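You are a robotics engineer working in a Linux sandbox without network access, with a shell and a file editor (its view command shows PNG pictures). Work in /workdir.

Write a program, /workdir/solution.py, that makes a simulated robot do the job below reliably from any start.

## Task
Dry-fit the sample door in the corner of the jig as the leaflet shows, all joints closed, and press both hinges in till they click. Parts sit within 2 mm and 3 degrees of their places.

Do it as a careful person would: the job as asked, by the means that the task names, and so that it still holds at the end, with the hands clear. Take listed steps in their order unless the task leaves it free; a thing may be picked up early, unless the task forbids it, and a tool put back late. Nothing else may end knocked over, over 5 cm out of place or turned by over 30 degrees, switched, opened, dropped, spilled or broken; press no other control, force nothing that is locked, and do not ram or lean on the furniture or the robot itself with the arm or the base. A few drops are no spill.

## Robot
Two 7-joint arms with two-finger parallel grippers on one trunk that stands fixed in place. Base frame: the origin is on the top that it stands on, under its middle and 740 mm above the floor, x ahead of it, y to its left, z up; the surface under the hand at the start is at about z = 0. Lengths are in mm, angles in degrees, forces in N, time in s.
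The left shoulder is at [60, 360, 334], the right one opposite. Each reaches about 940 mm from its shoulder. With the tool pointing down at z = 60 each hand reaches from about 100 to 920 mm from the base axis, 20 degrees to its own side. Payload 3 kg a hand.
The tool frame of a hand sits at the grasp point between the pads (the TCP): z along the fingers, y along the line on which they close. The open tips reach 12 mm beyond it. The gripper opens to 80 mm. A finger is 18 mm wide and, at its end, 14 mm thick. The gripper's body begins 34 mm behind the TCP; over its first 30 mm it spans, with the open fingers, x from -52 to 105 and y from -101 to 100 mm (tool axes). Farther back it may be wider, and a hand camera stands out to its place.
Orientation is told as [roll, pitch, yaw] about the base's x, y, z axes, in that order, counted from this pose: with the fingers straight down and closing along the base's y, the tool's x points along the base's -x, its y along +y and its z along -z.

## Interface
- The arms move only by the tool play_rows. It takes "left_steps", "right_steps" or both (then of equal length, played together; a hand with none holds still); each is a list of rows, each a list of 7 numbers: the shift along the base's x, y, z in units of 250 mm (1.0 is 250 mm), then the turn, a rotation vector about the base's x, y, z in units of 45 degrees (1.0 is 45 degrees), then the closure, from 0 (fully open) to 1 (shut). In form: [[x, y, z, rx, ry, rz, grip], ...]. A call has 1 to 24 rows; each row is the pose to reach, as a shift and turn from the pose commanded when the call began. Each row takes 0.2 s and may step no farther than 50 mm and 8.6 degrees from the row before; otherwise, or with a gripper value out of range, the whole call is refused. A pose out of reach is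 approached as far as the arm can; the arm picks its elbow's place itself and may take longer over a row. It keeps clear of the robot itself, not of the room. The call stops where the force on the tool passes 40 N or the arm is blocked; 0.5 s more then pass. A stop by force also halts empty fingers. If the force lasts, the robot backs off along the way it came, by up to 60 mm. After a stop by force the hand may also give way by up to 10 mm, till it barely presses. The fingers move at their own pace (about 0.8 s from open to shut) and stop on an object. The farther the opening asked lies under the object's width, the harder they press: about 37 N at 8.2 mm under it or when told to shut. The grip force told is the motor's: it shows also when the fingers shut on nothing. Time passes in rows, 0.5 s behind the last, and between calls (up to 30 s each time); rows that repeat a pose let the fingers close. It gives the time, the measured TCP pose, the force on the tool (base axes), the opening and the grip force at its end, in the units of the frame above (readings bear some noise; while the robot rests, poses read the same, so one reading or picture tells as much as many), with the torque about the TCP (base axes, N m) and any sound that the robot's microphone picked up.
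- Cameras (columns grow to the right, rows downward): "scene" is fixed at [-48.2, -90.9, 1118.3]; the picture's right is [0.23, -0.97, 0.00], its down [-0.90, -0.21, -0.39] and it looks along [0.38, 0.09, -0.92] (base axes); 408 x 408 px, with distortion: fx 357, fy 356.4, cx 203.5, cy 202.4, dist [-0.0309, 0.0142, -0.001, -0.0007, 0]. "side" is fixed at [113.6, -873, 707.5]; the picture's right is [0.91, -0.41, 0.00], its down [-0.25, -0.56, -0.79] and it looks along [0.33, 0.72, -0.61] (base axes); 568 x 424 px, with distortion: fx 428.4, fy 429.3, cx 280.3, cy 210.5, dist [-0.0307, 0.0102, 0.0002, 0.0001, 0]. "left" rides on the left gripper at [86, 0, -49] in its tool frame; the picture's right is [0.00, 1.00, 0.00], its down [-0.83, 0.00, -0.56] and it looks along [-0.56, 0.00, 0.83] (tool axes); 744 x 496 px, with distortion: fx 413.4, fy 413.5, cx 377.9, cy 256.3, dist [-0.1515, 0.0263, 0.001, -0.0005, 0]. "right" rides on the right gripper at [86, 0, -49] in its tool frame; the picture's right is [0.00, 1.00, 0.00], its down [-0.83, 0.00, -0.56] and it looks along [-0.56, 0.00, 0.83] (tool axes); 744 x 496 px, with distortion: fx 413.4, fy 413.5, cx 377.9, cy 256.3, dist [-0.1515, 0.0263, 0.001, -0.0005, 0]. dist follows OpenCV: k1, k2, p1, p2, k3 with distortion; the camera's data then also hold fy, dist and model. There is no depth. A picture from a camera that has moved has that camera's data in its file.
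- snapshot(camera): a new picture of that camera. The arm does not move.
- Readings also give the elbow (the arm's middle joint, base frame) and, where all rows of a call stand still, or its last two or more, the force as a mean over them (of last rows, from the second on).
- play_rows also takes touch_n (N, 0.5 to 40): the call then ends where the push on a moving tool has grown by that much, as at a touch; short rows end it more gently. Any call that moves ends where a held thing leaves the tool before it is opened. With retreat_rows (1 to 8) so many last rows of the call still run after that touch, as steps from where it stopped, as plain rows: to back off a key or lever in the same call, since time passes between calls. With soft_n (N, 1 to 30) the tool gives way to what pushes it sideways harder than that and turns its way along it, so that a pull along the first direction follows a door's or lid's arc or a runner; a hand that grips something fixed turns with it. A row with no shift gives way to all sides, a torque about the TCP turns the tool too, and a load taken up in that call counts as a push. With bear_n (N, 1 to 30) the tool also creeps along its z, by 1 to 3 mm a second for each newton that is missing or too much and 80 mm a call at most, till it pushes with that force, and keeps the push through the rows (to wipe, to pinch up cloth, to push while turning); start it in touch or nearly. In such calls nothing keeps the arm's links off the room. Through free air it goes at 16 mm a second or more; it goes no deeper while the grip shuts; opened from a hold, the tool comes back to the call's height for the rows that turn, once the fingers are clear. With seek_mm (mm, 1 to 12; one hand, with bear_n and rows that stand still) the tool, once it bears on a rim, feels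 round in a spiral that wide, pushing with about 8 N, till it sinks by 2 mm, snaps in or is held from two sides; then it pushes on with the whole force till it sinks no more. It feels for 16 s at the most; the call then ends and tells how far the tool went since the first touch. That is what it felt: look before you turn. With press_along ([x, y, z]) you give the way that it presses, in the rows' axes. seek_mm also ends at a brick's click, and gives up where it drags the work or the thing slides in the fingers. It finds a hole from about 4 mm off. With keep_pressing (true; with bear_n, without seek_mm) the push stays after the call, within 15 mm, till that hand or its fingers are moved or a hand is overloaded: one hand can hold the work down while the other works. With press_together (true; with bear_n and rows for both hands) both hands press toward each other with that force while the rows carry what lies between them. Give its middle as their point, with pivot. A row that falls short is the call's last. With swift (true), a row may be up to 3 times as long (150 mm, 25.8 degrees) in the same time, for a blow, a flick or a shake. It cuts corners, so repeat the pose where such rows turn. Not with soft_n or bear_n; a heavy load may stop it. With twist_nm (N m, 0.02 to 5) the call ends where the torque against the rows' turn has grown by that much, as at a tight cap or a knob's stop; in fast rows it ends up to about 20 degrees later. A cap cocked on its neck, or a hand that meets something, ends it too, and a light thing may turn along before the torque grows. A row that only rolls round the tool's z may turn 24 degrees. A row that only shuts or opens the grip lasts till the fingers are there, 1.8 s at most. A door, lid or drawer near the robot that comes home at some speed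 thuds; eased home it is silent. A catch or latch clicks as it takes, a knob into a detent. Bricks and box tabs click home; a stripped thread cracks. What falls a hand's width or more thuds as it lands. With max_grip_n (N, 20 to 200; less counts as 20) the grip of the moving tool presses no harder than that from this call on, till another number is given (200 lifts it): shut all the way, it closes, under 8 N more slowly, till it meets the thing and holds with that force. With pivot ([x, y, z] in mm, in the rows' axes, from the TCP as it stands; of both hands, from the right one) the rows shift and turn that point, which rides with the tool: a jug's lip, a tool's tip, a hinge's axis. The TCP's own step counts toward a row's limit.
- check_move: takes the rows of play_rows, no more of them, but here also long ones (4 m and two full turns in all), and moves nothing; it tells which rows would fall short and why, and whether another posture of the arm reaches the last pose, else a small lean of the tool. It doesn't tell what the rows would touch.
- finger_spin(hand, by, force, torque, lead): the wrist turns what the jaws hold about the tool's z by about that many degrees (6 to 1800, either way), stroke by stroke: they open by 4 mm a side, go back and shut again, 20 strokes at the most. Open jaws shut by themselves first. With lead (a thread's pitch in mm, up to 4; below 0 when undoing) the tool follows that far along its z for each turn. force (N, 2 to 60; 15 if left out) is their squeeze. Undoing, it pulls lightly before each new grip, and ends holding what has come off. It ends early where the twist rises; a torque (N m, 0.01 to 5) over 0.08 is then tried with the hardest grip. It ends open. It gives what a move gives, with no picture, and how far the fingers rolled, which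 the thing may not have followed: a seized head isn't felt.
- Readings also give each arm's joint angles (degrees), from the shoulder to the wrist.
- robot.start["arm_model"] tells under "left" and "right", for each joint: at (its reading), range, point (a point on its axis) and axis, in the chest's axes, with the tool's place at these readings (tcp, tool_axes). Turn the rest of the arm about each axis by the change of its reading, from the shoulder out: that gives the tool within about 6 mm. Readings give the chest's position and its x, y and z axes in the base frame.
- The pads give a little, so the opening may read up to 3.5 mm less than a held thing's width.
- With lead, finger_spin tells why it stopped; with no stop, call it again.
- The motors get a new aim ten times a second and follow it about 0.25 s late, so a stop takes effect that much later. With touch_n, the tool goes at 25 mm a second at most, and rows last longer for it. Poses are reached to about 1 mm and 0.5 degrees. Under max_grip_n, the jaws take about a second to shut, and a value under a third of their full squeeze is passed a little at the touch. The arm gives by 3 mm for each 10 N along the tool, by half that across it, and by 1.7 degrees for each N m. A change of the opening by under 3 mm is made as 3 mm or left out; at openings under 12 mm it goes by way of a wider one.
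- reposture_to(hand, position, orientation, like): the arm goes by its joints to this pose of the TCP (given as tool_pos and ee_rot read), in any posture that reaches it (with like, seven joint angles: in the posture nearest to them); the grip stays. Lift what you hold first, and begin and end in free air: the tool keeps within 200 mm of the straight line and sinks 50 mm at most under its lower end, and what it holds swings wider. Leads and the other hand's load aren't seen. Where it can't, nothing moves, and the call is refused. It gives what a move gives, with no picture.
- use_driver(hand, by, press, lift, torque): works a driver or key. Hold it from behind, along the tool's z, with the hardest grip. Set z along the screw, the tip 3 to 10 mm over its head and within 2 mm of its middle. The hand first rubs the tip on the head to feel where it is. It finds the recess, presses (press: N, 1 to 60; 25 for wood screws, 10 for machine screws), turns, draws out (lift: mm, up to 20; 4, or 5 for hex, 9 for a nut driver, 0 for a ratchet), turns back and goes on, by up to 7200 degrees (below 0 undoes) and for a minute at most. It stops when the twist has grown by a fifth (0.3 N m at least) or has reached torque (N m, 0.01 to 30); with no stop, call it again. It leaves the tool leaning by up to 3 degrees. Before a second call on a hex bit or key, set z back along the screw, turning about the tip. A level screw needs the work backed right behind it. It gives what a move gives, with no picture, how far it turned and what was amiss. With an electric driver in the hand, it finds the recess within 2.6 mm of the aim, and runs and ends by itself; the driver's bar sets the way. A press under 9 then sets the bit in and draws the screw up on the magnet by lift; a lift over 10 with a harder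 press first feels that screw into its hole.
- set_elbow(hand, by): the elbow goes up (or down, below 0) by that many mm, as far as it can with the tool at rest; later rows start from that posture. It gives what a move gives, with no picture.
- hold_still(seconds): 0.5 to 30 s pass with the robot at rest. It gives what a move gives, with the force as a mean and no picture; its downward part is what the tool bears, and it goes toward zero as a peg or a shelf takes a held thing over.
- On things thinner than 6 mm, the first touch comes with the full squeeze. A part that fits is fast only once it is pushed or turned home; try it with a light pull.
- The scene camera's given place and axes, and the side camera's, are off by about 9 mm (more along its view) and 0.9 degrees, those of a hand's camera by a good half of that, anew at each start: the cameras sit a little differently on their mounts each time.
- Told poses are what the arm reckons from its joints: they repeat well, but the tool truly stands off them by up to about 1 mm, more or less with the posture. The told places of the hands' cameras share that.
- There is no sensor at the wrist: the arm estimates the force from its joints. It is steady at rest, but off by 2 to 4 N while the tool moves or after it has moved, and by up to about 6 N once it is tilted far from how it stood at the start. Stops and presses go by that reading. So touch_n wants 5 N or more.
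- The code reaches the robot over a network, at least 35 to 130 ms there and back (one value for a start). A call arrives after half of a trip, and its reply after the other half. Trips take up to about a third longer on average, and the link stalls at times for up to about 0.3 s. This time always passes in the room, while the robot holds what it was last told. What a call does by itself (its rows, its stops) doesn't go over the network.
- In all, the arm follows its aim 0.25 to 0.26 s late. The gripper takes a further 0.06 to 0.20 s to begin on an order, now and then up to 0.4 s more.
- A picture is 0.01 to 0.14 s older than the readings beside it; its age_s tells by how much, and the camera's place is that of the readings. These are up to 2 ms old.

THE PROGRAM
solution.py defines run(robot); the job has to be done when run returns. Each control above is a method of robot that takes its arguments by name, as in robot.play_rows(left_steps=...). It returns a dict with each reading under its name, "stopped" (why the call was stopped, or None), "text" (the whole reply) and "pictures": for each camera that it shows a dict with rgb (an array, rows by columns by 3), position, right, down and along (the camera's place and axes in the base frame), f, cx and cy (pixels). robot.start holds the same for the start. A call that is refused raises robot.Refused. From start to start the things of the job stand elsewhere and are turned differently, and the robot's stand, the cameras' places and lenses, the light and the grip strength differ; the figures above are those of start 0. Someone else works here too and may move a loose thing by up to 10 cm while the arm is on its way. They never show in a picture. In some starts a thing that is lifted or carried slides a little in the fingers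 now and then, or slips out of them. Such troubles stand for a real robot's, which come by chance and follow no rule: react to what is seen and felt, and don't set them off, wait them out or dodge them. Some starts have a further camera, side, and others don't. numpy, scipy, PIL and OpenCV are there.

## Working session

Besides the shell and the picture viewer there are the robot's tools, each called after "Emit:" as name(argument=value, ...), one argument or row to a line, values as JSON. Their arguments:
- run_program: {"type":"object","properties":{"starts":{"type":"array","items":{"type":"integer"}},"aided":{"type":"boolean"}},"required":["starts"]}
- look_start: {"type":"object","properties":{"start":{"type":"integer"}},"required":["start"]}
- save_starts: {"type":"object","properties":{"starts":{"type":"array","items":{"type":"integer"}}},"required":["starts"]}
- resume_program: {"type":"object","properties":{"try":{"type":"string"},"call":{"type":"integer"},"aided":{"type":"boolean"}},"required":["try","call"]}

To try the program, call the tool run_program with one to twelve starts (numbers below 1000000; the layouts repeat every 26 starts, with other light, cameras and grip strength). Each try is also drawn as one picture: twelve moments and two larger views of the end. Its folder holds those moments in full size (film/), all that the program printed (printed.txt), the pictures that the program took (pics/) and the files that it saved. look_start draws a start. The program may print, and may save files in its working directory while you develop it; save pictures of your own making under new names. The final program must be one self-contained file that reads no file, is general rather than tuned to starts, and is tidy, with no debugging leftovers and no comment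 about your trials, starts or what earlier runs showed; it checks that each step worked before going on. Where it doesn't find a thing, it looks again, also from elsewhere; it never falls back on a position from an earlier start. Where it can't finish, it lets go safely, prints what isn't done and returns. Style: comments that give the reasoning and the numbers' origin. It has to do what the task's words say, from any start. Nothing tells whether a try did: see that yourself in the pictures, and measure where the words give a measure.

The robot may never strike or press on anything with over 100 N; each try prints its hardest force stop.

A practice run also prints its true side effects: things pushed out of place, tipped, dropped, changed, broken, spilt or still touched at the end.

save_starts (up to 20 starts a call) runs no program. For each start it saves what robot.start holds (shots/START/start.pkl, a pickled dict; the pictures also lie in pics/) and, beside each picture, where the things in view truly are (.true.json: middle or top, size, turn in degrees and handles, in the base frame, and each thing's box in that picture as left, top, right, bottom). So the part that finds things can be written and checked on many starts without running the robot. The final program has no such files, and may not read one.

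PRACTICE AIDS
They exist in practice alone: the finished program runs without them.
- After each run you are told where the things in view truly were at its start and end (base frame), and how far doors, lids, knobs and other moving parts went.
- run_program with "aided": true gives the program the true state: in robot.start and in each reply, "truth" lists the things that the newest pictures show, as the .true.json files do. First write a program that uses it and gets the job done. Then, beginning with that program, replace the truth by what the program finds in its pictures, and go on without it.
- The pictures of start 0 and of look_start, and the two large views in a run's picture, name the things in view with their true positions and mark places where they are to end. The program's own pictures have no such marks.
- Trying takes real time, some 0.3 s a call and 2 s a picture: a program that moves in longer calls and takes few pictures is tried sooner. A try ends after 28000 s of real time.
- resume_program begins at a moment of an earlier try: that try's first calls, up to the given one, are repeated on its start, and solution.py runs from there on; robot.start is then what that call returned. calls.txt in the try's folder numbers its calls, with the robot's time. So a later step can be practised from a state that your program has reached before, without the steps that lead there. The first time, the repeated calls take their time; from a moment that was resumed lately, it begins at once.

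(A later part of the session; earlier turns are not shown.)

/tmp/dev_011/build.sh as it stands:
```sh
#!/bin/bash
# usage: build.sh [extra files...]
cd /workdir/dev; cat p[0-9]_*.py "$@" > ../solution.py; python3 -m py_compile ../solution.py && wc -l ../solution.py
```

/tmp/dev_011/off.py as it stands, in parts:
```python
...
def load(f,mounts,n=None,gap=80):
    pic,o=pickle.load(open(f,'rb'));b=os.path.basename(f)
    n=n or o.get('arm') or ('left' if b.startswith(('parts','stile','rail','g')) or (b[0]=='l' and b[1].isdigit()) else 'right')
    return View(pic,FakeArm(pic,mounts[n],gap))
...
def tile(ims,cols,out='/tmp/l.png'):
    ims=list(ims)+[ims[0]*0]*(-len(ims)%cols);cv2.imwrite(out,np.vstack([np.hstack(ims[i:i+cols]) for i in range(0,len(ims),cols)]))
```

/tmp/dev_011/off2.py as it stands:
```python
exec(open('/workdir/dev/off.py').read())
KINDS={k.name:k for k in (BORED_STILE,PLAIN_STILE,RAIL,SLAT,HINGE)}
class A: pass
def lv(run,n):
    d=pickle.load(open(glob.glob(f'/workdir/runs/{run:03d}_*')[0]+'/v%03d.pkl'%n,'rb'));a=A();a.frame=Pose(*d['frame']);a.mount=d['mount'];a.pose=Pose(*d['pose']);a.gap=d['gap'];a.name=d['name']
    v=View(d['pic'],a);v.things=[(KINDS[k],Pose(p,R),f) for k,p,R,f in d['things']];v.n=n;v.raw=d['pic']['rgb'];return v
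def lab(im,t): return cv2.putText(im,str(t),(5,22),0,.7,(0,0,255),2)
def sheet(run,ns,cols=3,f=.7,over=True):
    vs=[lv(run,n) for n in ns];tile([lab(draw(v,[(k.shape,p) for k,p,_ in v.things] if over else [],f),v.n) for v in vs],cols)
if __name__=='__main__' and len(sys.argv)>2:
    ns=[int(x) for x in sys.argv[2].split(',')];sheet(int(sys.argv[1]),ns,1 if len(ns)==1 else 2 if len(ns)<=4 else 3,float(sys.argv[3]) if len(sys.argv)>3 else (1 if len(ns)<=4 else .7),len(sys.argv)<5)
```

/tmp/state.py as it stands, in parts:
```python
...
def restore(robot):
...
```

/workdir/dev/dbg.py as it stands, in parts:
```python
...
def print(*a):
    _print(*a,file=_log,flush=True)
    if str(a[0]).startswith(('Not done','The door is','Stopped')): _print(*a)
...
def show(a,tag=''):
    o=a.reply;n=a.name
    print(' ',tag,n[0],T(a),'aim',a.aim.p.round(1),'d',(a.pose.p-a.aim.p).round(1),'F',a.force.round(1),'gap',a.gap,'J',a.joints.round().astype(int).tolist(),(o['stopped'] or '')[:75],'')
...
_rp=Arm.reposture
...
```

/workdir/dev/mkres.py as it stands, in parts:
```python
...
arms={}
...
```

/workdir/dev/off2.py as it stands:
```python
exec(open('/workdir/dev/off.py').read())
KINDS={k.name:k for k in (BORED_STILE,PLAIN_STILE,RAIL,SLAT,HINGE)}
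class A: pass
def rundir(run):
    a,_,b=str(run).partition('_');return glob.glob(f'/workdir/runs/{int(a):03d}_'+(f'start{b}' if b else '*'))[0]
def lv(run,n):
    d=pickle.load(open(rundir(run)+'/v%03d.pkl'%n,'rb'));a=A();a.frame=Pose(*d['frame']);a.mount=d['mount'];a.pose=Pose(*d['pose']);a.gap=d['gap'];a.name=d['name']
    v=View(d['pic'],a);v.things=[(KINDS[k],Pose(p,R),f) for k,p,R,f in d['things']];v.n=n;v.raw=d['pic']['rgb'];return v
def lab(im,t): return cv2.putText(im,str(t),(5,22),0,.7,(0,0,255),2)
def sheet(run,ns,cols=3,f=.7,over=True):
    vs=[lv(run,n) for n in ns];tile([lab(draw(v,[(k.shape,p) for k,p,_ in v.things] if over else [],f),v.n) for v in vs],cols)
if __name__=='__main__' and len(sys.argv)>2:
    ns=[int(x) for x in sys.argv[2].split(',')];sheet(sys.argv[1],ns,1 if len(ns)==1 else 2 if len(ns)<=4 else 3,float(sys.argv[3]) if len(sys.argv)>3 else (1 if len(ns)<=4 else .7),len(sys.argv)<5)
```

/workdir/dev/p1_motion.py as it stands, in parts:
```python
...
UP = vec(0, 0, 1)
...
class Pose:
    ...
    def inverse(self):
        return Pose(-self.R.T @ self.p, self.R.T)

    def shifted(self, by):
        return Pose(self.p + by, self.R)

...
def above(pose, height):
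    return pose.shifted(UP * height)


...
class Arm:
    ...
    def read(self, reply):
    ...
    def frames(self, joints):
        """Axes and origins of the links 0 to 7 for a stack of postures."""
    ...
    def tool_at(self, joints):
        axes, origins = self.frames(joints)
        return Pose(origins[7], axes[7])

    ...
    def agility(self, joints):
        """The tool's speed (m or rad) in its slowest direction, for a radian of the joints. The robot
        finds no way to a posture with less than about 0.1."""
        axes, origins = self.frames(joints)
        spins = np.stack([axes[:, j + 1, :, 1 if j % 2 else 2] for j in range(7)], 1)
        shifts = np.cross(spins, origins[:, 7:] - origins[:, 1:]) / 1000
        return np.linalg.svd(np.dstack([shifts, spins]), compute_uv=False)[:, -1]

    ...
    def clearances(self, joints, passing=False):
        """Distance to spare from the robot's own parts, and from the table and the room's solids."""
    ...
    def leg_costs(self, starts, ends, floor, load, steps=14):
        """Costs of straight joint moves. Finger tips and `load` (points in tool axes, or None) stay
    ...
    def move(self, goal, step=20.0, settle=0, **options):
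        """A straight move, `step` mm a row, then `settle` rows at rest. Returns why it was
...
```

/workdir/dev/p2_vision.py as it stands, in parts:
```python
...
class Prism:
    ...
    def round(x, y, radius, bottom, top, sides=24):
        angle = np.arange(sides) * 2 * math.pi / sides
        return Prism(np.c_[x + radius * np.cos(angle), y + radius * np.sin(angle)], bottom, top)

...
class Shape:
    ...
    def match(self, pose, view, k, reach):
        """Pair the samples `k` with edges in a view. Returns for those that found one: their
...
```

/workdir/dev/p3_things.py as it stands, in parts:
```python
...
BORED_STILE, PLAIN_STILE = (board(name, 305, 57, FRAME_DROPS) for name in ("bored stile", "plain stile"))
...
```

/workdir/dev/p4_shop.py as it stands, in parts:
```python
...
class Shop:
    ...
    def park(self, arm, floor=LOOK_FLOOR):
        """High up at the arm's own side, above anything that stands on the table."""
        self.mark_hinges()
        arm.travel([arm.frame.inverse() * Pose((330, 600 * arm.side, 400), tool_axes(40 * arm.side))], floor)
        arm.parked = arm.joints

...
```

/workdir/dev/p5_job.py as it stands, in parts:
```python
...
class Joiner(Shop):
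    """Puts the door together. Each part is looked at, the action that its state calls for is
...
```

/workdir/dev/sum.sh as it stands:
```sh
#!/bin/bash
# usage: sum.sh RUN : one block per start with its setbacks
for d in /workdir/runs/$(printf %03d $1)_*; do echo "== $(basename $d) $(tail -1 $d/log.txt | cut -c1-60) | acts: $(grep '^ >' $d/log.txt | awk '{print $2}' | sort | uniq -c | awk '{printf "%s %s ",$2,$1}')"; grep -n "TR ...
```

```bash
cd /workdir; dev/sum.sh 44 6 | cut -c1-190; grep -n "TEXT\|thud" runs/044_start197/log.txt | cut -c1-260 | head
```

```text
== 044_start188 The door is closed and both hinges have clicked in. | acts: lay 8 press_in 2 push 5 slide 4 stage 2 stand_up 2 
t1004 REVIEW (0.1 0.5 0.1) (-0.0 0.3 -0.1) (0.0 0.0 0.0) (0.0 0.0 0.0) (0.0 0.0 0.0) (0.0 0.0 0.0) (0.0 0.0 -0.0) (0.6 0.3 0.1)
== 044_start189 The door is closed and both hinges have clicked in. | acts: lay 8 press_in 2 push 4 slide 5 stage 2 stand_up 2 
t966 REVIEW (-0.3 0.7 -0.1) (-0.0 0.1 -0.0) (0.0 0.0 0.0) (0.0 0.0 0.0) (0.0 0.0 0.0) (0.0 0.0 0.0) (0.0 0.9 -0.0) (-0.2 0.2 0.0)
== 044_start190 The door is closed and both hinges have clicked in. | acts: lay 10 press_in 2 push 5 search 2 slide 6 stage 2 stand_up 2 
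25:  TROUBLE the fingers met something on their way down
74:  TROUBLE the left hand was stopped near [ 274. -285.   76.]: stopped in row 5 (left hand): the held thing 
t1046 REVIEW (-0.4 0.4 -0.1) (-0.0 -0.1 -0.1) (0.0 0.0 0.0) (0.0 0.0 0.0) (0.0 0.0 0.0) (0.0 0.0 0.0) (0.0 0.2 0.1) (-0.2 0.8 0.0)
== 044_start191 The door is closed and both hinges have clicked in. | acts: lay 8 press_in 2 push 4 slide 5 stage 2 stand_up 2 
t991 REVIEW (-0.4 0.7 -0.0) (-0.0 0.4 0.0) (0.0 0.0 0.0) (0.0 0.0 0.0) (0.0 0.0 0.0) (0.0 0.0 0.0) (-0.0 0.1 -0.0) (0.0 0.4 0.1)
== 044_start192 The door is closed and both hinges have clicked in. | acts: lay 11 press_in 2 push 4 search 3 slide 4 stage 2 stand_up 2 
66:  TROUBLE the left hand was stopped near [  95. -179.  122.]: stopped in row 9 (left hand): the held thing 
77:  TROUBLE the left hand was stopped near [ 125. -173.   82.]: stopped in row 5 (left hand): the held thing 
102:  TROUBLE the left arm finds no way to [258. 164. 128.]
t1154 REVIEW (-0.7 0.5 -0.0) (-0.0 -0.2 0.1) (0.0 0.0 0.0) (0.0 0.0 0.0) (0.0 0.0 0.0) (0.0 0.0 0.0) (0.0 -0.4 -0.1) (-0.1 0.5 0.0)
== 044_start193 The door is closed and both hinges have clicked in. | acts: lay 8 press_in 2 push 4 slide 4 stage 2 stand_up 2 
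t963 REVIEW (-0.7 0.2 0.0) (-0.0 -0.2 0.1) (0.0 0.0 0.0) (0.0 0.0 0.0) (0.0 0.0 0.0) (0.0 0.0 0.0) (0.0 0.7 -0.1) (-0.1 0.3 0.0)
== 044_start194 The door is closed and both hinges have clicked in. | acts: lay 8 press_in 2 push 8 slide 4 stage 2 stand_up 2 
71:  TROUBLE the fingers met something on their way down
t980 REVIEW (-0.4 0.8 0.1) (-0.0 -0.4 -0.2) (0.0 0.0 0.0) (0.0 0.0 0.0) (0.0 0.0 0.0) (0.0 0.0 0.0) (-0.0 0.8 0.2) (-0.4 -0.1 0.0)
== 044_start195 The door is closed and both hinges have clicked in. | acts: lay 8 press_in 2 push 5 slide 4 stage 2 stand_up 2 
t929 REVIEW (0.4 0.7 0.1) (-0.0 0.4 0.1) (0.0 0.0 0.0) (0.0 0.0 0.0) (0.0 0.0 0.0) (0.0 0.0 0.0) (-0.0 0.8 0.0) (0.5 0.4 0.1)
== 044_start196 The door is closed and both hinges have clicked in. | acts: lay 8 press_in 2 push 4 search 1 slide 5 stage 2 stand_up 2 
26:  TROUBLE the fingers met something on their way down
t993 REVIEW (-0.7 0.4 -0.0) (-0.0 -0.3 0.1) (0.0 0.0 0.0) (0.0 0.0 0.0) (0.0 0.0 0.0) (0.0 0.0 0.0) (0.0 0.6 -0.0) (-0.0 0.1 0.1)
== 044_start197 The door is closed and both hinges have clicked in. | acts: lay 8 press_in 2 push 4 slide 4 stage 2 stand_up 2 
t1002 REVIEW (-0.7 0.2 0.1) (-0.0 -0.2 0.0) (0.0 0.0 0.0) (0.0 0.0 0.0) (0.0 0.0 0.0) (0.0 0.0 0.0) (-0.0 -0.5 -0.0) (-0.1 0.1 0.1)
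== 044_start198 The door is closed and both hinges have clicked in. | acts: drag 1 lay 10 press_in 2 push 4 search 1 slide 4 stage 2 stand_up 2 
23:  TROUBLE the grip missed
32:  TROUBLE no arm reaches there
36:  TROUBLE the rail had to be dragged out first
t1056 REVIEW (-0.2 0.6 -0.0) (0.0 0.3 -0.0) (0.0 0.0 0.0) (0.0 0.0 0.0) (0.0 0.0 0.0) (0.0 0.0 0.0) (0.0 0.3 -0.1) (0.2 0.6 0.0)
== 044_start199 The door is closed and both hinges have clicked in. | acts: lay 8 press_in 3 push 4 search 5 slide 4 stage 3 stand_up 5 
74:  TROUBLE something is in the way where a part is to be set down
90:  TROUBLE the left arm was stopped: stopped (left hand): the held thing left the tool; the commanded pose i
132:  TROUBLE the right hand was stopped near [159. 143.  86.]: stopped in row 5 (right hand): the held thing 
143:  TROUBLE the right hand was stopped near [159. 138.  82.]: stopped in row 4 (right hand): the held thing 
t1258 REVIEW (-0.6 0.7 -0.0) (0.0 -0.1 0.0) (0.0 0.0 0.0) (0.0 0.0 0.0) (0.0 0.0 0.0) (0.0 0.0 0.0) (-0.0 0.6 -0.0) (-0.2 0.2 0.0)
125:   TEXT stopped in row 2 (left hand): the force on the tool passed its limit at 40 N (the readings are from after the stop); the commanded pose is now the measured one | left joints allow a turn about the tool's z of: [290.0, -110.0] / head pan, tilt: [9.8
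```

```bash
cd /workdir; sed -n 112,130p runs/044_start197/log.txt | cut -c1-200; echo; sed -n 94,108p runs/044_start192/log.txt | cut -c1-200; echo; sed -n 56,84p runs/044_start194/log.txt | cut -c1-180
```

```text
  gap0 l t933 aim [127.9 157.9  42.6] d [ 0.  -0.2 -0. ] F [-1.   1.8 -2.1] gap 17.5 J [59, 31, 0, 124, -24, 69, -13]  
t962 hinge [110.5 278.2  42.5] y-0.1 t0.0
 > press_in
  best measure [81] [110.8 279.3  42.5] y0.7 t0.0 moved [0.3 1.1 0. ] s0.75 w0.50 k0.26
  gap0 l t977 aim [110.7 291.  101.2] d [-0.2 -0.4  0. ] F [0.3 1.3 0. ] gap 18.2 J [57, 19, 1, 133, 0, 29, -32]  
  best line_up [82] [ 20.6 241.9  43. ] y89.7 t1.0 moved [ -1.1  -0.4 -19. ] s0.83 w0.72 k0.67
  fit line_up [82] [ 22.4 242.6  31. ] y90.0 t0.0 moved [ 0.2 -0.1  0. ] s1.00 w1.00 k0.37 
  lineup [ 2.5 -0.3 19.1] [ 12.9 242.5 108.8] y0.1 t179.1
  inserted [0.4 0.1 2.6] l t990 aim [ 13.3 242.5 111.3] d [0.  0.1 0.1] F [-0.5  1.6  1.1] gap 17.2 J [52, 20, -6, 129, 4, 31, 44]  
  move l t995 aim [ 13.3 242.5 103.3] d [-1.   0.4  7.2] F [-0.  -0.6 15.1] gap 17.2 J [52, 20, -6, 129, 3, 30, 44]  
  move l t996 aim [ 13.3 242.5 101.3] d [-1.7  1.1  8.5] F [ 1.  -1.5 18.8] gap 17.2 J [52, 20, -6, 129, 3, 30, 44]  
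  HEARD snap t997 [1.1 0.6 1.5]
  move l t997 aim [ 12.3 242.9 109.2] d [0. 0. 0.] F [1.1 0.6 1.5] gap 17.2 J [52, 20, -6, 129, 3, 30, 44] stopped in row 2 (left hand): the force on the tool passed its limit at 40  
   TEXT stopped in row 2 (left hand): the force on the tool passed its limit at 40 N (the readings are from after the stop); the commanded pose is now the measured one | left joints allow a turn about
t1002 REVIEW (-0.7 0.2 0.1) (-0.0 -0.2 0.0) (0.0 0.0 0.0) (0.0 0.0 0.0) (0.0 0.0 0.0) (0.0 0.0 0.0) (-0.0 -0.5 -0.0) (-0.1 0.1 0.1)
The door is closed and both hinges have clicked in.

  OTHER POSTURE l [39, 17, 23, 126, 4, -12, -31] [36, 18, 29, 125, 21, -13, -46]
  REFUSED l [52, 16, 5, 132, -38, -16, -53] [71, 15, -20, 136, -91, -21, -64] own 70 room 170 it found no way there; nothing moved
  REFUSED l [52, 16, 5, 132, -38, -16, -53] [66, 17, -9, 127, -72, -17, -64] own 18 room 201 it found no way there; nothing moved
  REFUSED l [52, 16, 5, 132, -38, -16, -53] [79, 19, -23, 123, -106, -18, -75] own 32 room 200 it found no way there; nothing moved
  REFUSED l [52, 16, 5, 132, -38, -16, -53] [92, 21, -37, 118, -141, -19, -86] own 46 room 179 it found no way there; nothing moved
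  REFUSED l [40, 13, 17, 131, -45, -12, -47] [55, 11, -8, 137, -88, -17, -56] own 110 room 184 it found no way there; nothing moved
  REFUSED l [40, 13, 17, 131, -45, -12, -47] [69, 9, -34, 143, -131, -22, -65] own 120 room 164 it found no way there; nothing moved
  REFUSED l [40, 13, 17, 131, -45, -12, -47] [87, 13, -41, 141, -138, -26, -81] own 88 room 156 it found no way there; nothing moved
  TROUBLE the left arm finds no way to [258. 164. 128.]
  move l t796 aim [175.6 427.   92.4] d [0. 0. 0.] F [-0.5  0.6 -1.2] gap 56.4 J [44, 40, 21, 129, 2, -32, -97]  
   TEXT out of reach | left hand out of reach, approached as far as the arm can: row 23 (row 23: joint 6 at its end (1 is at the shoulder); short by 3.0 mm and 0.0 degrees) / left joints allow a turn 
  best measure [80] [195.8 444.1  88.8] y16.5 t49.6 moved [20.4 12.8  0. ] s0.14 w0.00 k2.11
  fit measure [80] [171.2 439.8  77.7] y11.0 t61.0 moved [-24.6  -4.3 -11.1] s0.26 w0.00 k5.59 
 > search
  best measure [82] [173.9 463.1  19. ] y17.0 t0.0 moved [ 1.5 -2.3  0. ] s0.50 w0.00 k0.97

t520 slat 4 offset [-0.5, 0.63, 0.0] yaw 1.25  t0.0
 > push 0 [0.4 0. ]
t530 slat 4 offset [-0.46, 0.92, 0.0] yaw 1.25  t0.0
 > push 0 [0.7 0. ]
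t541 slat 4 offset [-0.48, 0.71, 0.0] yaw 1.21  t0.0
t542 REVIEW (-0.4 -0.1 0.2) (-0.8 -0.4 -0.2) (0.0 -1.1 0.2) (0.0 -1.0 0.4) (0.0 -0.8 0.4) (-0.5 0.9 1.1)
 groove rail [ 188.6 -278.3   19. ] y172.4 t0.0 True
t549 second rail offset [60.11, -554.83, -12.0] yaw 172.43  t0.0
 > lay
t597 second rail offset [24.26, 25.09, 0.0] yaw 0.20  t0.0
 > slide [0. 0.]
t617 second rail offset [-0.13, 0.64, 0.0] yaw -0.04  t0.0
t620 REVIEW (-0.5 -0.5 0.1) (-0.1 -1.1 0.1) (0.0 0.0 0.0) (0.0 0.0 0.0) (0.4 11.8 0.4) (0.4 -0.8 1.1) (0.0 0.6 0.0)
 > push 1 [0. 0.]
  move l t626 aim [156.3 284.   43.7] d [-0.1  1.3  0. ] F [-0.   0.9  1.1] gap 0.0 J [31, 36, 27, 121, -32, 30, -188] stopped in row 3 (left hand): the force on the tool changed b
  TROUBLE the fingers met something on their way down
t631 REVIEW (-0.5 -0.7 0.2) (0.2 -1.2 0.1) (0.0 0.0 0.0) (0.0 0.0 0.0) (0.7 0.0 0.8) (0.6 -0.8 1.2) (0.0 0.6 0.1)
 groove plain stile [ 123.8 -186.9   19. ] y-177.3 t0.0 True
t642 plain stile offset [-104.72, -339.4, -12.0] yaw -87.30  t0.0
 > lay
t690 plain stile offset [30.15, 11.15, 0.0] yaw 0.03  t0.0
 > slide [0. 0.]
t709 plain stile offset [-0.31, 0.15, 0.0] yaw 0.03  t0.0
t715 REVIEW (-0.4 -0.5 0.1) (-0.0 -0.9 0.0) (0.0 0.0 0.0) (-1.2 -0.0 0.7) (-1.3 -0.0 0.6) (0.0 0.0 0.0) (-0.0 0.4 0.0) (0.1 -0.7 -0.3)
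t718 hinge [-64.9 458.3  17.2] y156.8 t107.5
 > stage
  gap0 r t732 aim [-47.3 500.1  15.1] d [-0.1 -0.5  0.1] F [ 1.  -0.2 -0.2] gap 18.1 J [10, 29, -6, 137, 11, 15, -72]  
  move r t746 aim [128.5 144.   39.5] d [-0.3  0.3  0. ] F [ 1.5 -0.4  0.2] gap 18.1 J [46, 24, 4, 138, -5, 18, -36] stopped in row 5 (right hand): the force on the tool changed by
t750 hinge [127.9  99.5  41.8] y180.0 t107.5
```

```bash
cd /workdir; sed -n 68,82p runs/044_start199/log.txt | cut -c1-190; echo; sed -n 18,40p runs/044_start198/log.txt | cut -c1-170
```

```text
t715 REVIEW (-1.0 0.2 0.0) (-0.0 0.1 0.1) (0.0 0.0 0.0) (0.0 0.0 0.0) (0.0 0.0 0.0) (0.0 0.0 0.0) (0.0 0.6 -0.1) (-0.1 0.4 0.1)
  best measure [67] [-27.8 486.3  17.2] y56.0 t107.5 moved [ 1.6 -0.5  0. ] s0.65 w0.59 k0.22
t719 hinge [-27.8 486.3  17.2] y56.0 t107.5
 > stage
  gap0 r t736 aim [ 10.3 460.9  15.1] d [ 0.3  0.3 -0.4] F [ 0.1 -1.   2.2] gap 17.9 J [10, 26, 7, 142, -15, 12, -114]  
  move r t746 aim [128.5 161.   61.1] d [-0.6 -0.3  0. ] F [-0.8 -0.6  1.3] gap 17.1 J [59, 28, -3, 125, 3, 27, -37] stopped in row 2 (right hand): the force on the tool changed by as much a
  TROUBLE something is in the way where a part is to be set down
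  gap0 r t747 aim [128.5 161.   61.1] d [-0.6 -0.2  0. ] F [-0.7 -0.6  1. ] gap 17.1 J [59, 28, -3, 125, 3, 27, -37]  
  move r t748 aim [128.5 161.   61.1] d [-0.4 -0.   0. ] F [-1.1 -0.8  0.9] gap 17.1 J [59, 28, -3, 125, 3, 27, -36] stopped in row 3 (right hand): the force on the tool changed by as much a
  best measure [69] [127.6 206.4  63.3] y-0.4 t107.6 moved [-0.3 -0.1  0. ] s0.31 w0.29 k0.33
  fit measure [69] [127.2 204.3  49.9] y1.4 t113.0 moved [ -0.4  -2.1 -13.4] s0.56 w0.24 k1.16 
 > search
t773 hinge [127.9 205.5  41.8] y0.6 t107.5
t781 REVIEW (-0.9 0.3 0.0) (0.0 -0.0 0.1) (0.0 0.0 0.0) (0.0 0.0 0.0) (0.0 0.0 0.0) (0.0 0.0 0.0) (0.0 0.6 -0.1) (-0.1 0.3 0.1)
t783 hinge [127.  205.4  41.8] y0.2 t107.5

t171 bored stile offset [0.17, 0.03, 0.0] yaw 0.02  t0.0
t173 REVIEW (-0.6 -0.0 0.1)
 groove rail [-114.9 -200.2   19. ] y91.1 t0.0 True
t180 first rail offset [-243.45, -228.7, -12.0] yaw -88.93  t0.0
 > lay
  TROUBLE the grip missed
  best measure [29] [-124.4 -198.1   19. ] y92.3 t0.0 moved [-9.5  1.7  0. ] s0.06 w0.00 k1.39
  fit measure [29] [-124.2 -198.1   18.9] y92.6 t0.1 moved [ 0.2  0.  -0.1] s0.05 w0.00 k63.25 
 > search
 groove rail [-194.9 -144.5   19. ] y92.2 t0.0 True
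t216 first rail offset [-323.39, -172.97, -12.0] yaw -87.75  t0.0
t220 REVIEW (-0.6 0.1 0.0)
t224 first rail offset [-323.05, -173.3, -12.0] yaw -87.73  t0.0
 > lay
  TROUBLE no arm reaches there
 > drag
  move l t236 aim [-193.4 -173.4   31.3] d [-0.6 -0.1  0. ] F [0.5 0.4 1.7] gap 0.0 J [-19, 43, 13, 104, -16, 34, -24] stopped in row 12 (left hand): the force on the too
  dragged to [-136.8 -144.5   19. ] y92.3 t0.0 l t240 aim [-133.4 -173.4   61.3] d [-0.1 -0.4 -0.3] F [-0.7 -1.1 -0.3] gap 0.0 J [-22, 32, 14, 120, -15, 30, -25]  
  TROUBLE the rail had to be dragged out first
t245 first rail offset [-263.58, -172.7, -12.0] yaw -87.66  t0.0
t247 REVIEW (-0.6 0.1 -0.0)
t250 first rail offset [-263.4, -172.71, -12.0] yaw -87.60  t0.0
 > lay
```

```bash
cd /workdir; sed -n 84,94p runs/044_start192/log.txt | cut -c1-170; cat > /tmp/t_ag.py <<'E'
exec(open('/workdir/dev/off2.py').read())
import re
class R:
    start=pickle.load(open('/workdir/shots/0/start.pkl','rb'))
j=Joiner(R());A={a.name[0]:a for a in j.arms}
for f in sorted(glob.glob('/workdir/runs/04[14]_*/log.txt')+glob.glob('/workdir/runs/039_*/log.txt')):
    out=[];last=None
    for l in open(f):
        m=re.match(r'\s+REFUSED (\w) (\[.*?\]) (\[.*?\]) own (\S+) room (\S+) (.{12})',l)
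        if m:
            a=A[m[1]];q=np.array([eval(m[2]),eval(m[3])],float);g=a.agility(q)
            out.append(('%.2f>'%g[0] if m[2]!=last else '')+'%.2f%s'%(g[1],'' if m[6].startswith('it found no') else '['+m[6]+']'));last=m[2]
    if out: print(f[14:26],' '.join(out)[:200])
E
python3 /tmp/t_ag.py
```

```text
t721 REVIEW (-0.8 -0.0 0.0) (-0.3 -0.2 0.1) (0.0 0.0 0.0) (0.0 0.0 0.0) (0.0 0.0 0.0) (-0.2 -0.0 0.0) (-0.2 -0.4 -0.1)
t725 plain stile offset [-104.22, -327.58, -12.0] yaw -89.57  t0.0
 > lay
  glide cost 14.0
  REFUSED l [-19, -4, 77, 149, 106, 8, 40] [-3, 22, 70, 141, 141, -25, 7] own 59 room 156 it found no way there; nothing moved
  REFUSED l [20, 3, 34, 144, -24, -7, -12] [35, 6, 17, 142, -67, -13, -30] own 111 room 210 it found no way there; nothing moved
  REFUSED l [20, 3, 34, 144, -24, -7, -12] [49, 9, 2, 141, -110, -18, -48] own 97 room 172 it found no way there; nothing moved
  REFUSED l [20, 3, 34, 144, -24, -7, -12] [62, 11, -13, 139, -153, -23, -65] own 88 room 156 it found no way there; nothing moved
  REFUSED l [13, 19, 40, 132, 58, -9, -12] [9, 18, 49, 135, 109, -16, -12] own 130 room 143 it found no way there; nothing moved
  REFUSED l [13, 19, 40, 132, 58, -9, -12] [5, 18, 58, 139, 156, -23, -9] own 84 room 156 it found no way there; nothing moved
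  OTHER POSTURE l [39, 17, 23, 126, 4, -12, -31] [36, 18, 29, 125, 21, -13, -46]
039_start171 0.08>0.03 0.06 0.04 0.15 0.01 0.08 0.19 0.01 0.09 0.19 0.19
039_start176 0.09>0.08 0.17 0.19 0.17 0.14 0.15 0.02>0.02 0.06 0.21 0.22 0.02 0.05 0.13 0.14
041_start178 0.01>0.05 0.08 0.07 0.04 0.11 0.20 0.07 0.17 0.22 0.22 0.07 0.15 0.17 0.05 0.12 0.14 0.07 0.16 0.07 0.15 0.16
044_start188 0.12>0.11 0.05>0.09 0.16 0.09 0.04 0.04 0.11 0.21 0.18 0.11 0.09>0.06
044_start192 0.03>0.08 0.01>0.01 0.03 0.10 0.05>0.04 0.08 0.06>0.04 0.03 0.03 0.09 0.04>0.02 0.06 0.08
044_start197 0.08>0.03 0.06 0.04 0.15 0.01 0.08 0.19 0.03>0.06 0.15 0.21 0.19 0.06 0.17
```

```bash
cd /workdir; ls runs/044_start192 | grep -v "^v[0-9]"; head -5 runs/044_start192/calls.txt; for r in 039 041 044; do cat runs/${r}_*/calls.txt | grep -c reposture; cat runs/${r}_*/log.txt | grep -c REFUSED; done; grep -h "finds no way" runs/03[2-9]*/log.txt runs/04*/log.txt | wc -l
```

```text
calls.txt
film
film.png
log.txt
pics
printed.txt
solution.py
1 1.4 s play_rows
2 2.8 s play_rows
3 4.7 s reposture_to
4 7.1 s reposture_to
5 7.2 s snapshot
3852
25
4040
21
3949
37
2
```

```bash
cd /workdir; python3 dev/mkres.py 44_192 20 > /tmp/state.py; cat > /tmp/m5.py <<'E'
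def run(robot):
    j=restore(robot)
    j.park(j.busy)
    for a in j.arms: a.parked=a.joints
    a=j.arms[0];rng=np.random.default_rng(1);out=[];fails=0
    for n in range(700):
        qs=np.clip(a.joints+rng.uniform(-1,1,(150,7))*rng.uniform(25,70),a.low+6,a.high-6)
        c=a.leg_costs(np.tile(a.joints,(150,1)),qs,120,None,10);own,room=a.clearances(qs)
        ax,org=a.frames(qs)
        ok=np.isfinite(c)&(own>15)&(room>40)&(org[:,7,2]<450)&(ax[:,7,2,2]<-0.3)&(org[:,7,0]>100)&(org[:,7,1]>0)
        if not ok.any(): continue
        qs=qs[ok];g=a.agility(qs);q=qs[np.abs(g-rng.uniform(0,.22)).argmin()]
        s=a.joints.copy();line=a.agility(np.linspace(s,q,30))
        try: _rp(a,q);r=1;fails=0;msg=''
        except robot.Refused as e: r=0;fails+=1;msg=str(e)
        except Trouble: break
        out.append((s,q,line,r,a.joints.copy(),msg))
        if fails>5: a.move(above(a.aim,20).shifted(rng.normal(0,20,3)*(1,1,0)));fails=0
    pickle.dump(out,open('legs.pkl','wb'))
E
dev/build.sh dbg.py /tmp/state.py /tmp/m5.py; grep -n snapshot runs/044_start192/calls.txt | sed -n 19,23p
```

```text
2137 ../solution.py
67:67 92.0 s snapshot
69:69 94.3 s snapshot
72:72 103.8 s snapshot
75:75 111.7 s snapshot
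93:93 135.8 s snapshot
```

Emit:
resume_program(
  try="044_start192",
  call=69,
)

```text
start 192: the program ran to its end; ended at 664 s after 267 calls; force stops 0; side effects: none; picture: runs/045_start192/film.png
truly, at the start (base frame, mm): bored stile middle [462.0, 301.0, 10.0], turned -1.0 degrees; door rail middle [223.0, 468.0, 10.0], turned -5.0 degrees; door rail middle [521.0, 463.0, 10.0], turned 179.0 degrees; plain stile middle [377.0, 388.0, 10.0], turned 0.0 degrees; beaded slat middle [187.0, -242.0, 15.0], turned -114.0 degrees; beaded slat middle [250.0, -274.0, 15.0], turned -116.0 degrees; beaded slat middle [314.0, -302.0, 15.0], turned -114.0 degrees; beaded slat middle [377.0, -333.0, 15.0], turned -116.0 degrees; cup hinge middle [609.0, -261.0, 9.0], turned -75.0 degrees; cup hinge middle [539.0, -423.0, 9.0], turned -79.0 degrees; leaflet middle [647.0, 29.0, 133.0], turned -91.0 degrees; line laser middle [920.0, 85.0, 211.0], turned -90.0 degrees; slat rest middle [282.0, -287.0, 6.0], turned -115.0 degrees; toe kick clip middle [495.0, -521.0, 14.0], turned -96.0 degrees; moisture meter power button middle [895.0, -20.0, 191.0], slid to -0.0 (shut 0.0, open 3.0); leg mount middle [387.0, -522.0, 28.0], turned 0.0 degrees
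truly, at the end (base frame, mm): bored stile middle [462.0, 301.0, 10.0], turned -1.0 degrees; door rail middle [223.0, 468.0, 10.0], turned -5.0 degrees; door rail middle [521.0, 463.0, 10.0], turned 179.0 degrees; plain stile middle [377.0, 388.0, 10.0], turned 0.0 degrees; beaded slat middle [187.0, -242.0, 15.0], turned -114.0 degrees; beaded slat middle [250.0, -274.0, 15.0], turned -116.0 degrees; beaded slat middle [314.0, -302.0, 15.0], turned -114.0 degrees; beaded slat middle [377.0, -333.0, 15.0], turned -116.0 degrees; cup hinge middle [609.0, -261.0, 9.0], turned -75.0 degrees; cup hinge middle [539.0, -423.0, 9.0], turned -79.0 degrees; slat rest middle [282.0, -287.0, 6.0], turned -115.0 degrees; leg mount middle [387.0, -522.0, 28.0], turned 0.0 degrees; leg mount middle [273.0, -522.0, 28.0], turned 0.0 degrees; toe kick clip middle [495.0, -521.0, 14.0], turned -96.0 degrees; drilled board middle [330.0, -562.0, 10.0], turned -90.0 degrees; leg mount middle [387.0, -602.0, 28.0], turned 0.0 degrees
truly, parts that move: moisture meter power button slides from 0 (shut) to 3 (open) mm: -0 at the start, -0 to -0 on the way, -0 at the end; palm sander switch turns from 0 (shut) to 50 (open) degrees: -0 at the start, -0 to -0 on the way, -0 at the end; laser measure read button slides from 0 (shut) to 3 (open) mm: -0 at the start, -0 to -0 on the way, -0 at the end
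```

```bash
cd /workdir; cat > /tmp/an.py <<'E'
import pickle,numpy as np,collections
o=pickle.load(open('/workdir/runs/045_start192/legs.pkl','rb'))
print(len(o),sum(x[3] for x in o),collections.Counter(x[5][:30] for x in o))
s=np.array([x[2][0] for x in o]);e=np.array([x[2][-1] for x in o]);m=np.array([x[2].min() for x in o]);r=np.array([x[3] for x in o])
b=[0,.02,.04,.07,.1,.14,1]
print('rows start, cols end')
for i in range(6): print(b[i],[f'{r[k].sum()}/{k.sum()}' for j in range(6) for k in [(s>=b[i])&(s<b[i+1])&(e>=b[j])&(e<b[j+1])]])
print('min along, ends >.07',[f'{r[k].sum()}/{k.sum()}' for j in range(6) for k in [(s>.07)&(e>.07)&(m>=b[j])&(m<b[j+1])]])
print('min along',[f'{r[k].sum()}/{k.sum()}' for j in range(6) for k in [(m>=b[j])&(m<b[j+1])]])
dev=np.array([np.abs(x[4]-x[1]).max() for x in o])
print('dev>10 by end',[f'{(dev[k]>10).sum()}/{k.sum()}' for j in range(6) for k in [(r==1)&(e>=b[j])&(e<b[j+1])]])
E
python3 /tmp/an.py
```

```text
266 266 Counter({'': 266})
rows start, cols end
0 ['0/0', '4/4', '2/2', '3/3', '3/3', '2/2']
0.02 ['5/5', '0/0', '1/1', '6/6', '8/8', '3/3']
0.04 ['1/1', '4/4', '2/2', '10/10', '8/8', '6/6']
0.07 ['3/3', '6/6', '12/12', '9/9', '6/6', '18/18']
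0.1 ['1/1', '7/7', '12/12', '10/10', '9/9', '22/22']
0.14 ['2/2', '5/5', '7/7', '11/11', '24/24', '34/34']
min along, ends >.07 ['3/3', '2/2', '4/4', '46/46', '54/54', '34/34']
min along ['42/42', '42/42', '48/48', '46/46', '54/54', '34/34']
dev>10 by end ['2/12', '2/26', '0/36', '1/49', '1/58', '2/85']
```

```bash
cd /workdir; cut -c1-200 runs/045_start192/log.txt | tail -5; cat > /tmp/an2.py <<'E'
exec(open('/workdir/dev/off2.py').read())
import re
class R:
    start=pickle.load(open('/workdir/shots/0/start.pkl','rb'))
j=Joiner(R());A={a.name[0]:a for a in j.arms}
o=pickle.load(open('/workdir/runs/045_start192/legs.pkl','rb'))
Q=np.array([x[1] for x in o]);print('test targets: percentiles');print(np.percentile(Q,[2,25,50,75,98],axis=0).round())
a=A['l'];print('tool z',np.percentile([a.tool_at(q).p[2] for q in Q],[2,25,50,75,98]).round())
seen=set()
for f in sorted(glob.glob('/workdir/runs/04[14]_*/log.txt')+glob.glob('/workdir/runs/039_*/log.txt')):
    for l in open(f):
        m=re.match(r'\s+REFUSED (\w) (\[.*?\]) (\[.*?\]) own (\S+) room (\S+) (.{12})',l)
        if m and m[2] not in seen:
            seen.add(m[2]);a=A[m[1]];s,e=np.array(eval(m[2]),float),np.array(eval(m[3]),float)
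            ps=[a.tool_at(q) for q in np.linspace(s,e,12)];z=[p.p[2] for p in ps]
            print(f[14:26],m[1],m[2],m[3],'z %.0f %.0f %.0f'%(z[0],min(z),z[-1]),'dp %.0f'%np.linalg.norm(ps[0].p-ps[-1].p),'dr %.0f'%np.degrees(Rotation.from_matrix(ps[0].R@ps[-1].R.T).magnitude()))
E
python3 /tmp/an2.py
```

```text
test targets: percentiles
[[-150.  -63. -127.   73.  -76.  -27. -150.]
 [ -45.  -24.  -79.  124.    1.   -9.  -26.]
 [   0.   -1.  -25.  139.   57.   20.   18.]
 [  45.   22.   33.  153.  119.   55.   58.]
 [ 121.   81.  106.  168.  158.  117.  113.]]
tool z [148. 214. 287. 369. 442.]
039_start171 l [3, 17, 54, 148, 128, -30, -60] [-16, -3, 78, 152, 84, -5, -13] z 110 110 190 dp 169 dr 28
039_start176 l [-136, -18, 133, 145, -129, -30, 54] [-113, 29, 112, 150, -109, 18, 11] z 107 107 274 dp 228 dr 43
039_start176 l [-91, -15, 100, 147, -92, -17, 5] [-50, -6, 72, 148, -58, 0, -45] z 172 172 227 dp 94 dr 23
041_start178 l [75, 1, -60, 156, -104, -11, 4] [99, -15, -80, 161, -75, 9, -34] z 145 145 150 dp 17 dr 8
044_start188 l [-42, -5, 49, 150, 6, 57, -1] [-84, 34, 92, 152, -32, 61, 39] z 153 105 137 dp 59 dr 2
044_start188 l [3, -5, -104, 133, -11, 60, 12] [-5, 0, -61, 125, -26, 43, -21] z 217 217 320 dp 338 dr 83
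044_start188 l [-17, -12, 28, 155, -96, 18, -97] [-60, 12, 64, 146, -124, -22, -106] z 211 162 189 dp 125 dr 56
044_start192 l [-19, -4, 77, 149, 106, 8, 40] [-3, 22, 70, 141, 141, -25, 7] z 180 128 128 dp 131 dr 24
044_start192 l [20, 3, 34, 144, -24, -7, -12] [35, 6, 17, 142, -67, -13, -30] z 267 237 237 dp 75 dr 59
044_start192 l [13, 19, 40, 132, 58, -9, -12] [9, 18, 49, 135, 109, -16, -12] z 199 150 150 dp 123 dr 48
044_start192 l [52, 16, 5, 132, -38, -16, -53] [71, 15, -20, 136, -91, -21, -64] z 247 174 174 dp 139 dr 62
044_start192 l [40, 13, 17, 131, -45, -12, -47] [55, 11, -8, 137, -88, -17, -56] z 278 200 200 dp 133 dr 47
044_start197 l [10, 15, 46, 142, 98, -18, -34] [24, 16, 32, 139, 56, -3, 6] z 143 143 154 dp 113 dr 14
```

```bash
cd /workdir; for f in runs/039_start171 runs/039_start176 runs/044_start188 runs/044_start197; do echo $f; grep -n -B3 "REFUSED" $f/log.txt | grep -v "REFUSED\|^--" | cut -c1-110; done; grep -n "" runs/044_start192/log.txt | sed -n 20,24p | cut -c1-100; sed -n 75,100p runs/044_start192/calls.txt | tr '\n' ';'
```

```text
runs/039_start171
58-t552 second rail offset [159.51, -576.1, -12.0] yaw -175.33  t0.0
59- > lay
60-  glide cost 47.6
runs/039_start176
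76- > lay
77-  glide cost 37.5
78-  OTHER POSTURE l [-98, 0, 52, 162, -147, -15, 91] [-77, 0, 31, 162, -147, -15, 92]
runs/044_start188
21- groove rail [ -50.1 -210.4   19. ] y175.2 t0.0 True
22-t178 first rail offset [-178.59, -238.9, -12.0] yaw -4.82  t0.0
23- > lay
65-t623 plain stile offset [-26.79, -342.94, -12.0] yaw -88.19  t0.0
66- > lay
67-  glide cost inf
runs/044_start197
54-t549 second rail offset [159.48, -575.37, -12.0] yaw -175.27  t0.0
55- > lay
56-  glide cost 47.4
20: groove rail [ -17.8 -255.4   19. ] y-1.0 t0.0 True
21:t171 first rail offset [-146.28, -283.9, -12.0] yaw 178.96  t0.0
22: > lay
23:  move l t217 aim [91.5 40.5 36.6] d [-0.4 -0.3  0. ] F [-0.2 -0.9  1.6] gap 56.4 J [121, -65, -1
24:t226 first rail offset [22.85, 12.33, 0.0] yaw -0.30  t0.0
75 111.7 s snapshot;76 113.7 s play_rows;77 115.2 s play_rows;78 116.6 s play_rows;79 118.9 s play_rows;80 120.2 s reposture_to;81 121.1 s reposture_to;82 122.5 s reposture_to;83 123.6 s reposture_to;84 124.9 s reposture_to;85 126.7 s play_rows;86 128.1 s play_rows;87 129.6 s play_rows;88 130.8 s play_rows;89 131.6 s play_rows;90 132.7 s play_rows;91 134.3 s reposture_to;92 135.8 s reposture_to;93 135.8 s snapshot;94 137.6 s reposture_to;95 139.2 s reposture_to;96 140.3 s play_rows;97 140.4 s snapshot;98 142.0 s play_rows;99 143.4 s play_rows;100 145.1 s play_rows;
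```

```bash
cd /workdir; sed -n 66,90p runs/044_start193/calls.txt | tr '\n' ';'; python3 dev/mkres.py 44_193 21 > /tmp/state.py; cat > /tmp/m5.py <<'E'
def run(robot):
    j=restore(robot)
    a=j.busy;a.other.parked=a.other.joints;a.closure=1.0;show(a,'begin')
    thing=[t for t in j.loose if t.kind is BORED_STILE][0];grip=thing.pose.shifted(UP*(a.pose.p[2]-thing.pose.p[2]-4)).inverse()*a.pose
    load=grip.inverse()(thing.kind.outline);print(grip.p)
    a.move(above(a.aim,60))
    rng=np.random.default_rng(1);out=[];fails=0
    for n in range(1500):
        if len(out)>=330: break
        qs=np.clip(a.joints+rng.uniform(-1,1,(200,7))*rng.uniform(20,60),a.low+6,a.high-6)
        ax,org=a.frames(qs)
        qs=qs[(org[:,7,2]<330)&(org[:,7,2]>110)&(ax[:,7,2,2]<-0.75)&(org[:,7,0]>100)&(org[:,7,1]*a.side>0)]
        if not len(qs): continue
        c=a.leg_costs(np.tile(a.joints,(len(qs),1)),qs,50,load,14);own,room=a.clearances(qs)
        ok=np.isfinite(c)&(own>5)&(room>30)
        if not ok.any(): continue
        qs=qs[ok];g=a.agility(qs);q=qs[np.abs(g-rng.uniform(0,.22)).argmin()]
        s=a.joints.copy();line=a.agility(np.linspace(s,q,30))
        try: _rp(a,q);r=1;fails=0;msg=''
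        except robot.Refused as e: r=0;fails+=1;msg=str(e)
        except Trouble: break
        out.append((s,q,line,r,a.joints.copy(),msg))
        if fails>5: a.move(above(a.aim,20).shifted(rng.normal(0,20,3)*(1,1,0)));fails=0
    pickle.dump(out,open('legs.pkl','wb'));show(a,'end')
E
dev/build.sh dbg.py /tmp/state.py /tmp/m5.py
```

```text
66 96.7 s snapshot;67 99.1 s reposture_to;68 99.2 s snapshot;69 101.2 s reposture_to;70 101.3 s snapshot;71 103.4 s reposture_to;72 105.0 s reposture_to;73 107.4 s reposture_to;74 107.5 s snapshot;75 109.7 s reposture_to;76 109.8 s snapshot;77 117.3 s reposture_to;78 119.1 s reposture_to;79 119.2 s snapshot;80 125.0 s reposture_to;81 127.3 s reposture_to;82 129.3 s reposture_to;83 130.4 s play_rows;84 130.5 s snapshot;85 132.3 s play_rows;86 133.8 s play_rows;87 135.2 s play_rows;88 137.7 s play_rows;89 139.0 s reposture_to;90 140.4 s reposture_to;2142 ../solution.py
```

Emit:
resume_program(
  try="044_start193",
  call=88,
)

```text
start 193: the program ran to its end; ended at 758 s after 331 calls; force stops 0; side effects: sd hinge stile is still touched; picture: runs/046_start193/film.png
truly, at the start (base frame, mm): bored stile middle [308.0, 369.0, 10.0], turned 4.0 degrees; door rail middle [264.0, 542.0, 10.0], turned -6.0 degrees; door rail middle [592.0, 432.0, 10.0], turned -15.0 degrees; plain stile middle [276.0, 453.0, 10.0], turned 1.0 degrees; beaded slat middle [212.0, -232.0, 15.0], turned -98.0 degrees; beaded slat middle [281.0, -244.0, 15.0], turned -99.0 degrees; beaded slat middle [350.0, -253.0, 15.0], turned -98.0 degrees; beaded slat middle [419.0, -266.0, 15.0], turned -99.0 degrees; cup hinge middle [514.0, -395.0, 9.0], turned -97.0 degrees; cup hinge middle [632.0, -223.0, 9.0], turned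 -40.0 degrees; leaflet middle [654.0, 103.0, 133.0], turned -90.0 degrees; palm sander switch middle [898.0, -318.0, 223.0], turned to -0.0 degrees (shut 0.0, open 50.0); line laser switch middle [915.0, 140.0, 273.0], turned to -0.0 degrees (shut 0.0, open 50.0); battery pack middle [930.0, -280.0, 297.0], turned -130.0 degrees; line laser middle [920.0, 135.0, 211.0], turned -90.0 degrees; palm sander middle [957.0, -247.0, 221.0], turned -130.0 degrees
truly, at the end (base frame, mm): bored stile middle [481.0, 545.0, 190.0], turned -151.0 degrees; door rail middle [264.0, 542.0, 10.0], turned -6.0 degrees; door rail middle [592.0, 432.0, 10.0], turned -15.0 degrees; plain stile middle [276.0, 453.0, 10.0], turned 1.0 degrees; beaded slat middle [212.0, -232.0, 15.0], turned -98.0 degrees; beaded slat middle [281.0, -244.0, 15.0], turned -99.0 degrees; beaded slat middle [350.0, -253.0, 15.0], turned -98.0 degrees; beaded slat middle [419.0, -266.0, 15.0], turned -99.0 degrees; cup hinge middle [514.0, -395.0, 9.0], turned -97.0 degrees; cup hinge middle [632.0, -223.0, 9.0], turned -40.0 degrees; leg mount middle [387.0, -552.0, 28.0], turned 0.0 degrees; leg mount middle [273.0, -552.0, 28.0], turned 0.0 degrees; leg mount middle [387.0, -472.0, 28.0], turned 0.0 degrees; leg mount middle [273.0, -472.0, 28.0], turned 0.0 degrees; drilled board middle [330.0, -512.0, 10.0], turned -90.0 degrees; toe kick clip middle [495.0, -553.0, 14.0], turned -82.0 degrees
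truly, parts that move: palm sander switch turns from 0 (shut) to 50 (open) degrees: -0 at the start, -0 to -0 on the way, -0 at the end; line laser switch turns from 0 (shut) to 50 (open) degrees: -0 at the start, -0 to -0 on the way, -0 at the end; sander pad turns from 0 (shut) to 360 (open) degrees: -0 at the start, -0 to -0 on the way, -0 at the end; moisture meter power button slides from 0 (shut) to 3 (open) mm: -0 at the start, -0 to -0 on the way, -0 at the end
```

```bash
cd /workdir; cut -c1-170 runs/046_start193/log.txt | (head -3; echo; tail -2); sed -i 's/045_start192/046_start193/' /tmp/an.py; python3 /tmp/an.py
```

```text
  begin l t138 aim [ 192.7 -109.1  129.9] d [0. 0. 0.] F [-2.2  0.  -1. ] gap 56.6 J [-104, 68, 90, 155, -54, 92, 49]  
[-0.2  0.2  4. ]
  end l t758 aim [  14.1 -283.9  205.6] d [0.5 0.4 0.2] F [-0.6  1.  -1.7] gap 56.6 J [-155, -15, 140, 124, 162, -27, 23]  

330 303 Counter({'': 303, 'it found no way there; nothing': 27})
rows start, cols end
0 ['0/0', '0/0', '1/2', '2/2', '3/4', '1/2']
0.02 ['1/1', '1/2', '8/8', '1/1', '6/9', '4/4']
0.04 ['2/4', '5/7', '7/8', '5/6', '14/14', '12/13']
0.07 ['3/3', '3/3', '8/8', '7/7', '18/19', '7/8']
0.1 ['4/4', '5/8', '12/16', '13/13', '30/31', '30/30']
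0.14 ['0/0', '3/4', '11/12', '17/17', '25/26', '34/34']
min along, ends >.07 ['0/0', '0/0', '4/5', '60/61', '83/85', '34/34']
min along ['23/39', '33/39', '70/72', '60/61', '83/85', '34/34']
dev>10 by end ['1/10', '0/17', '2/47', '1/45', '3/96', '4/88']
```

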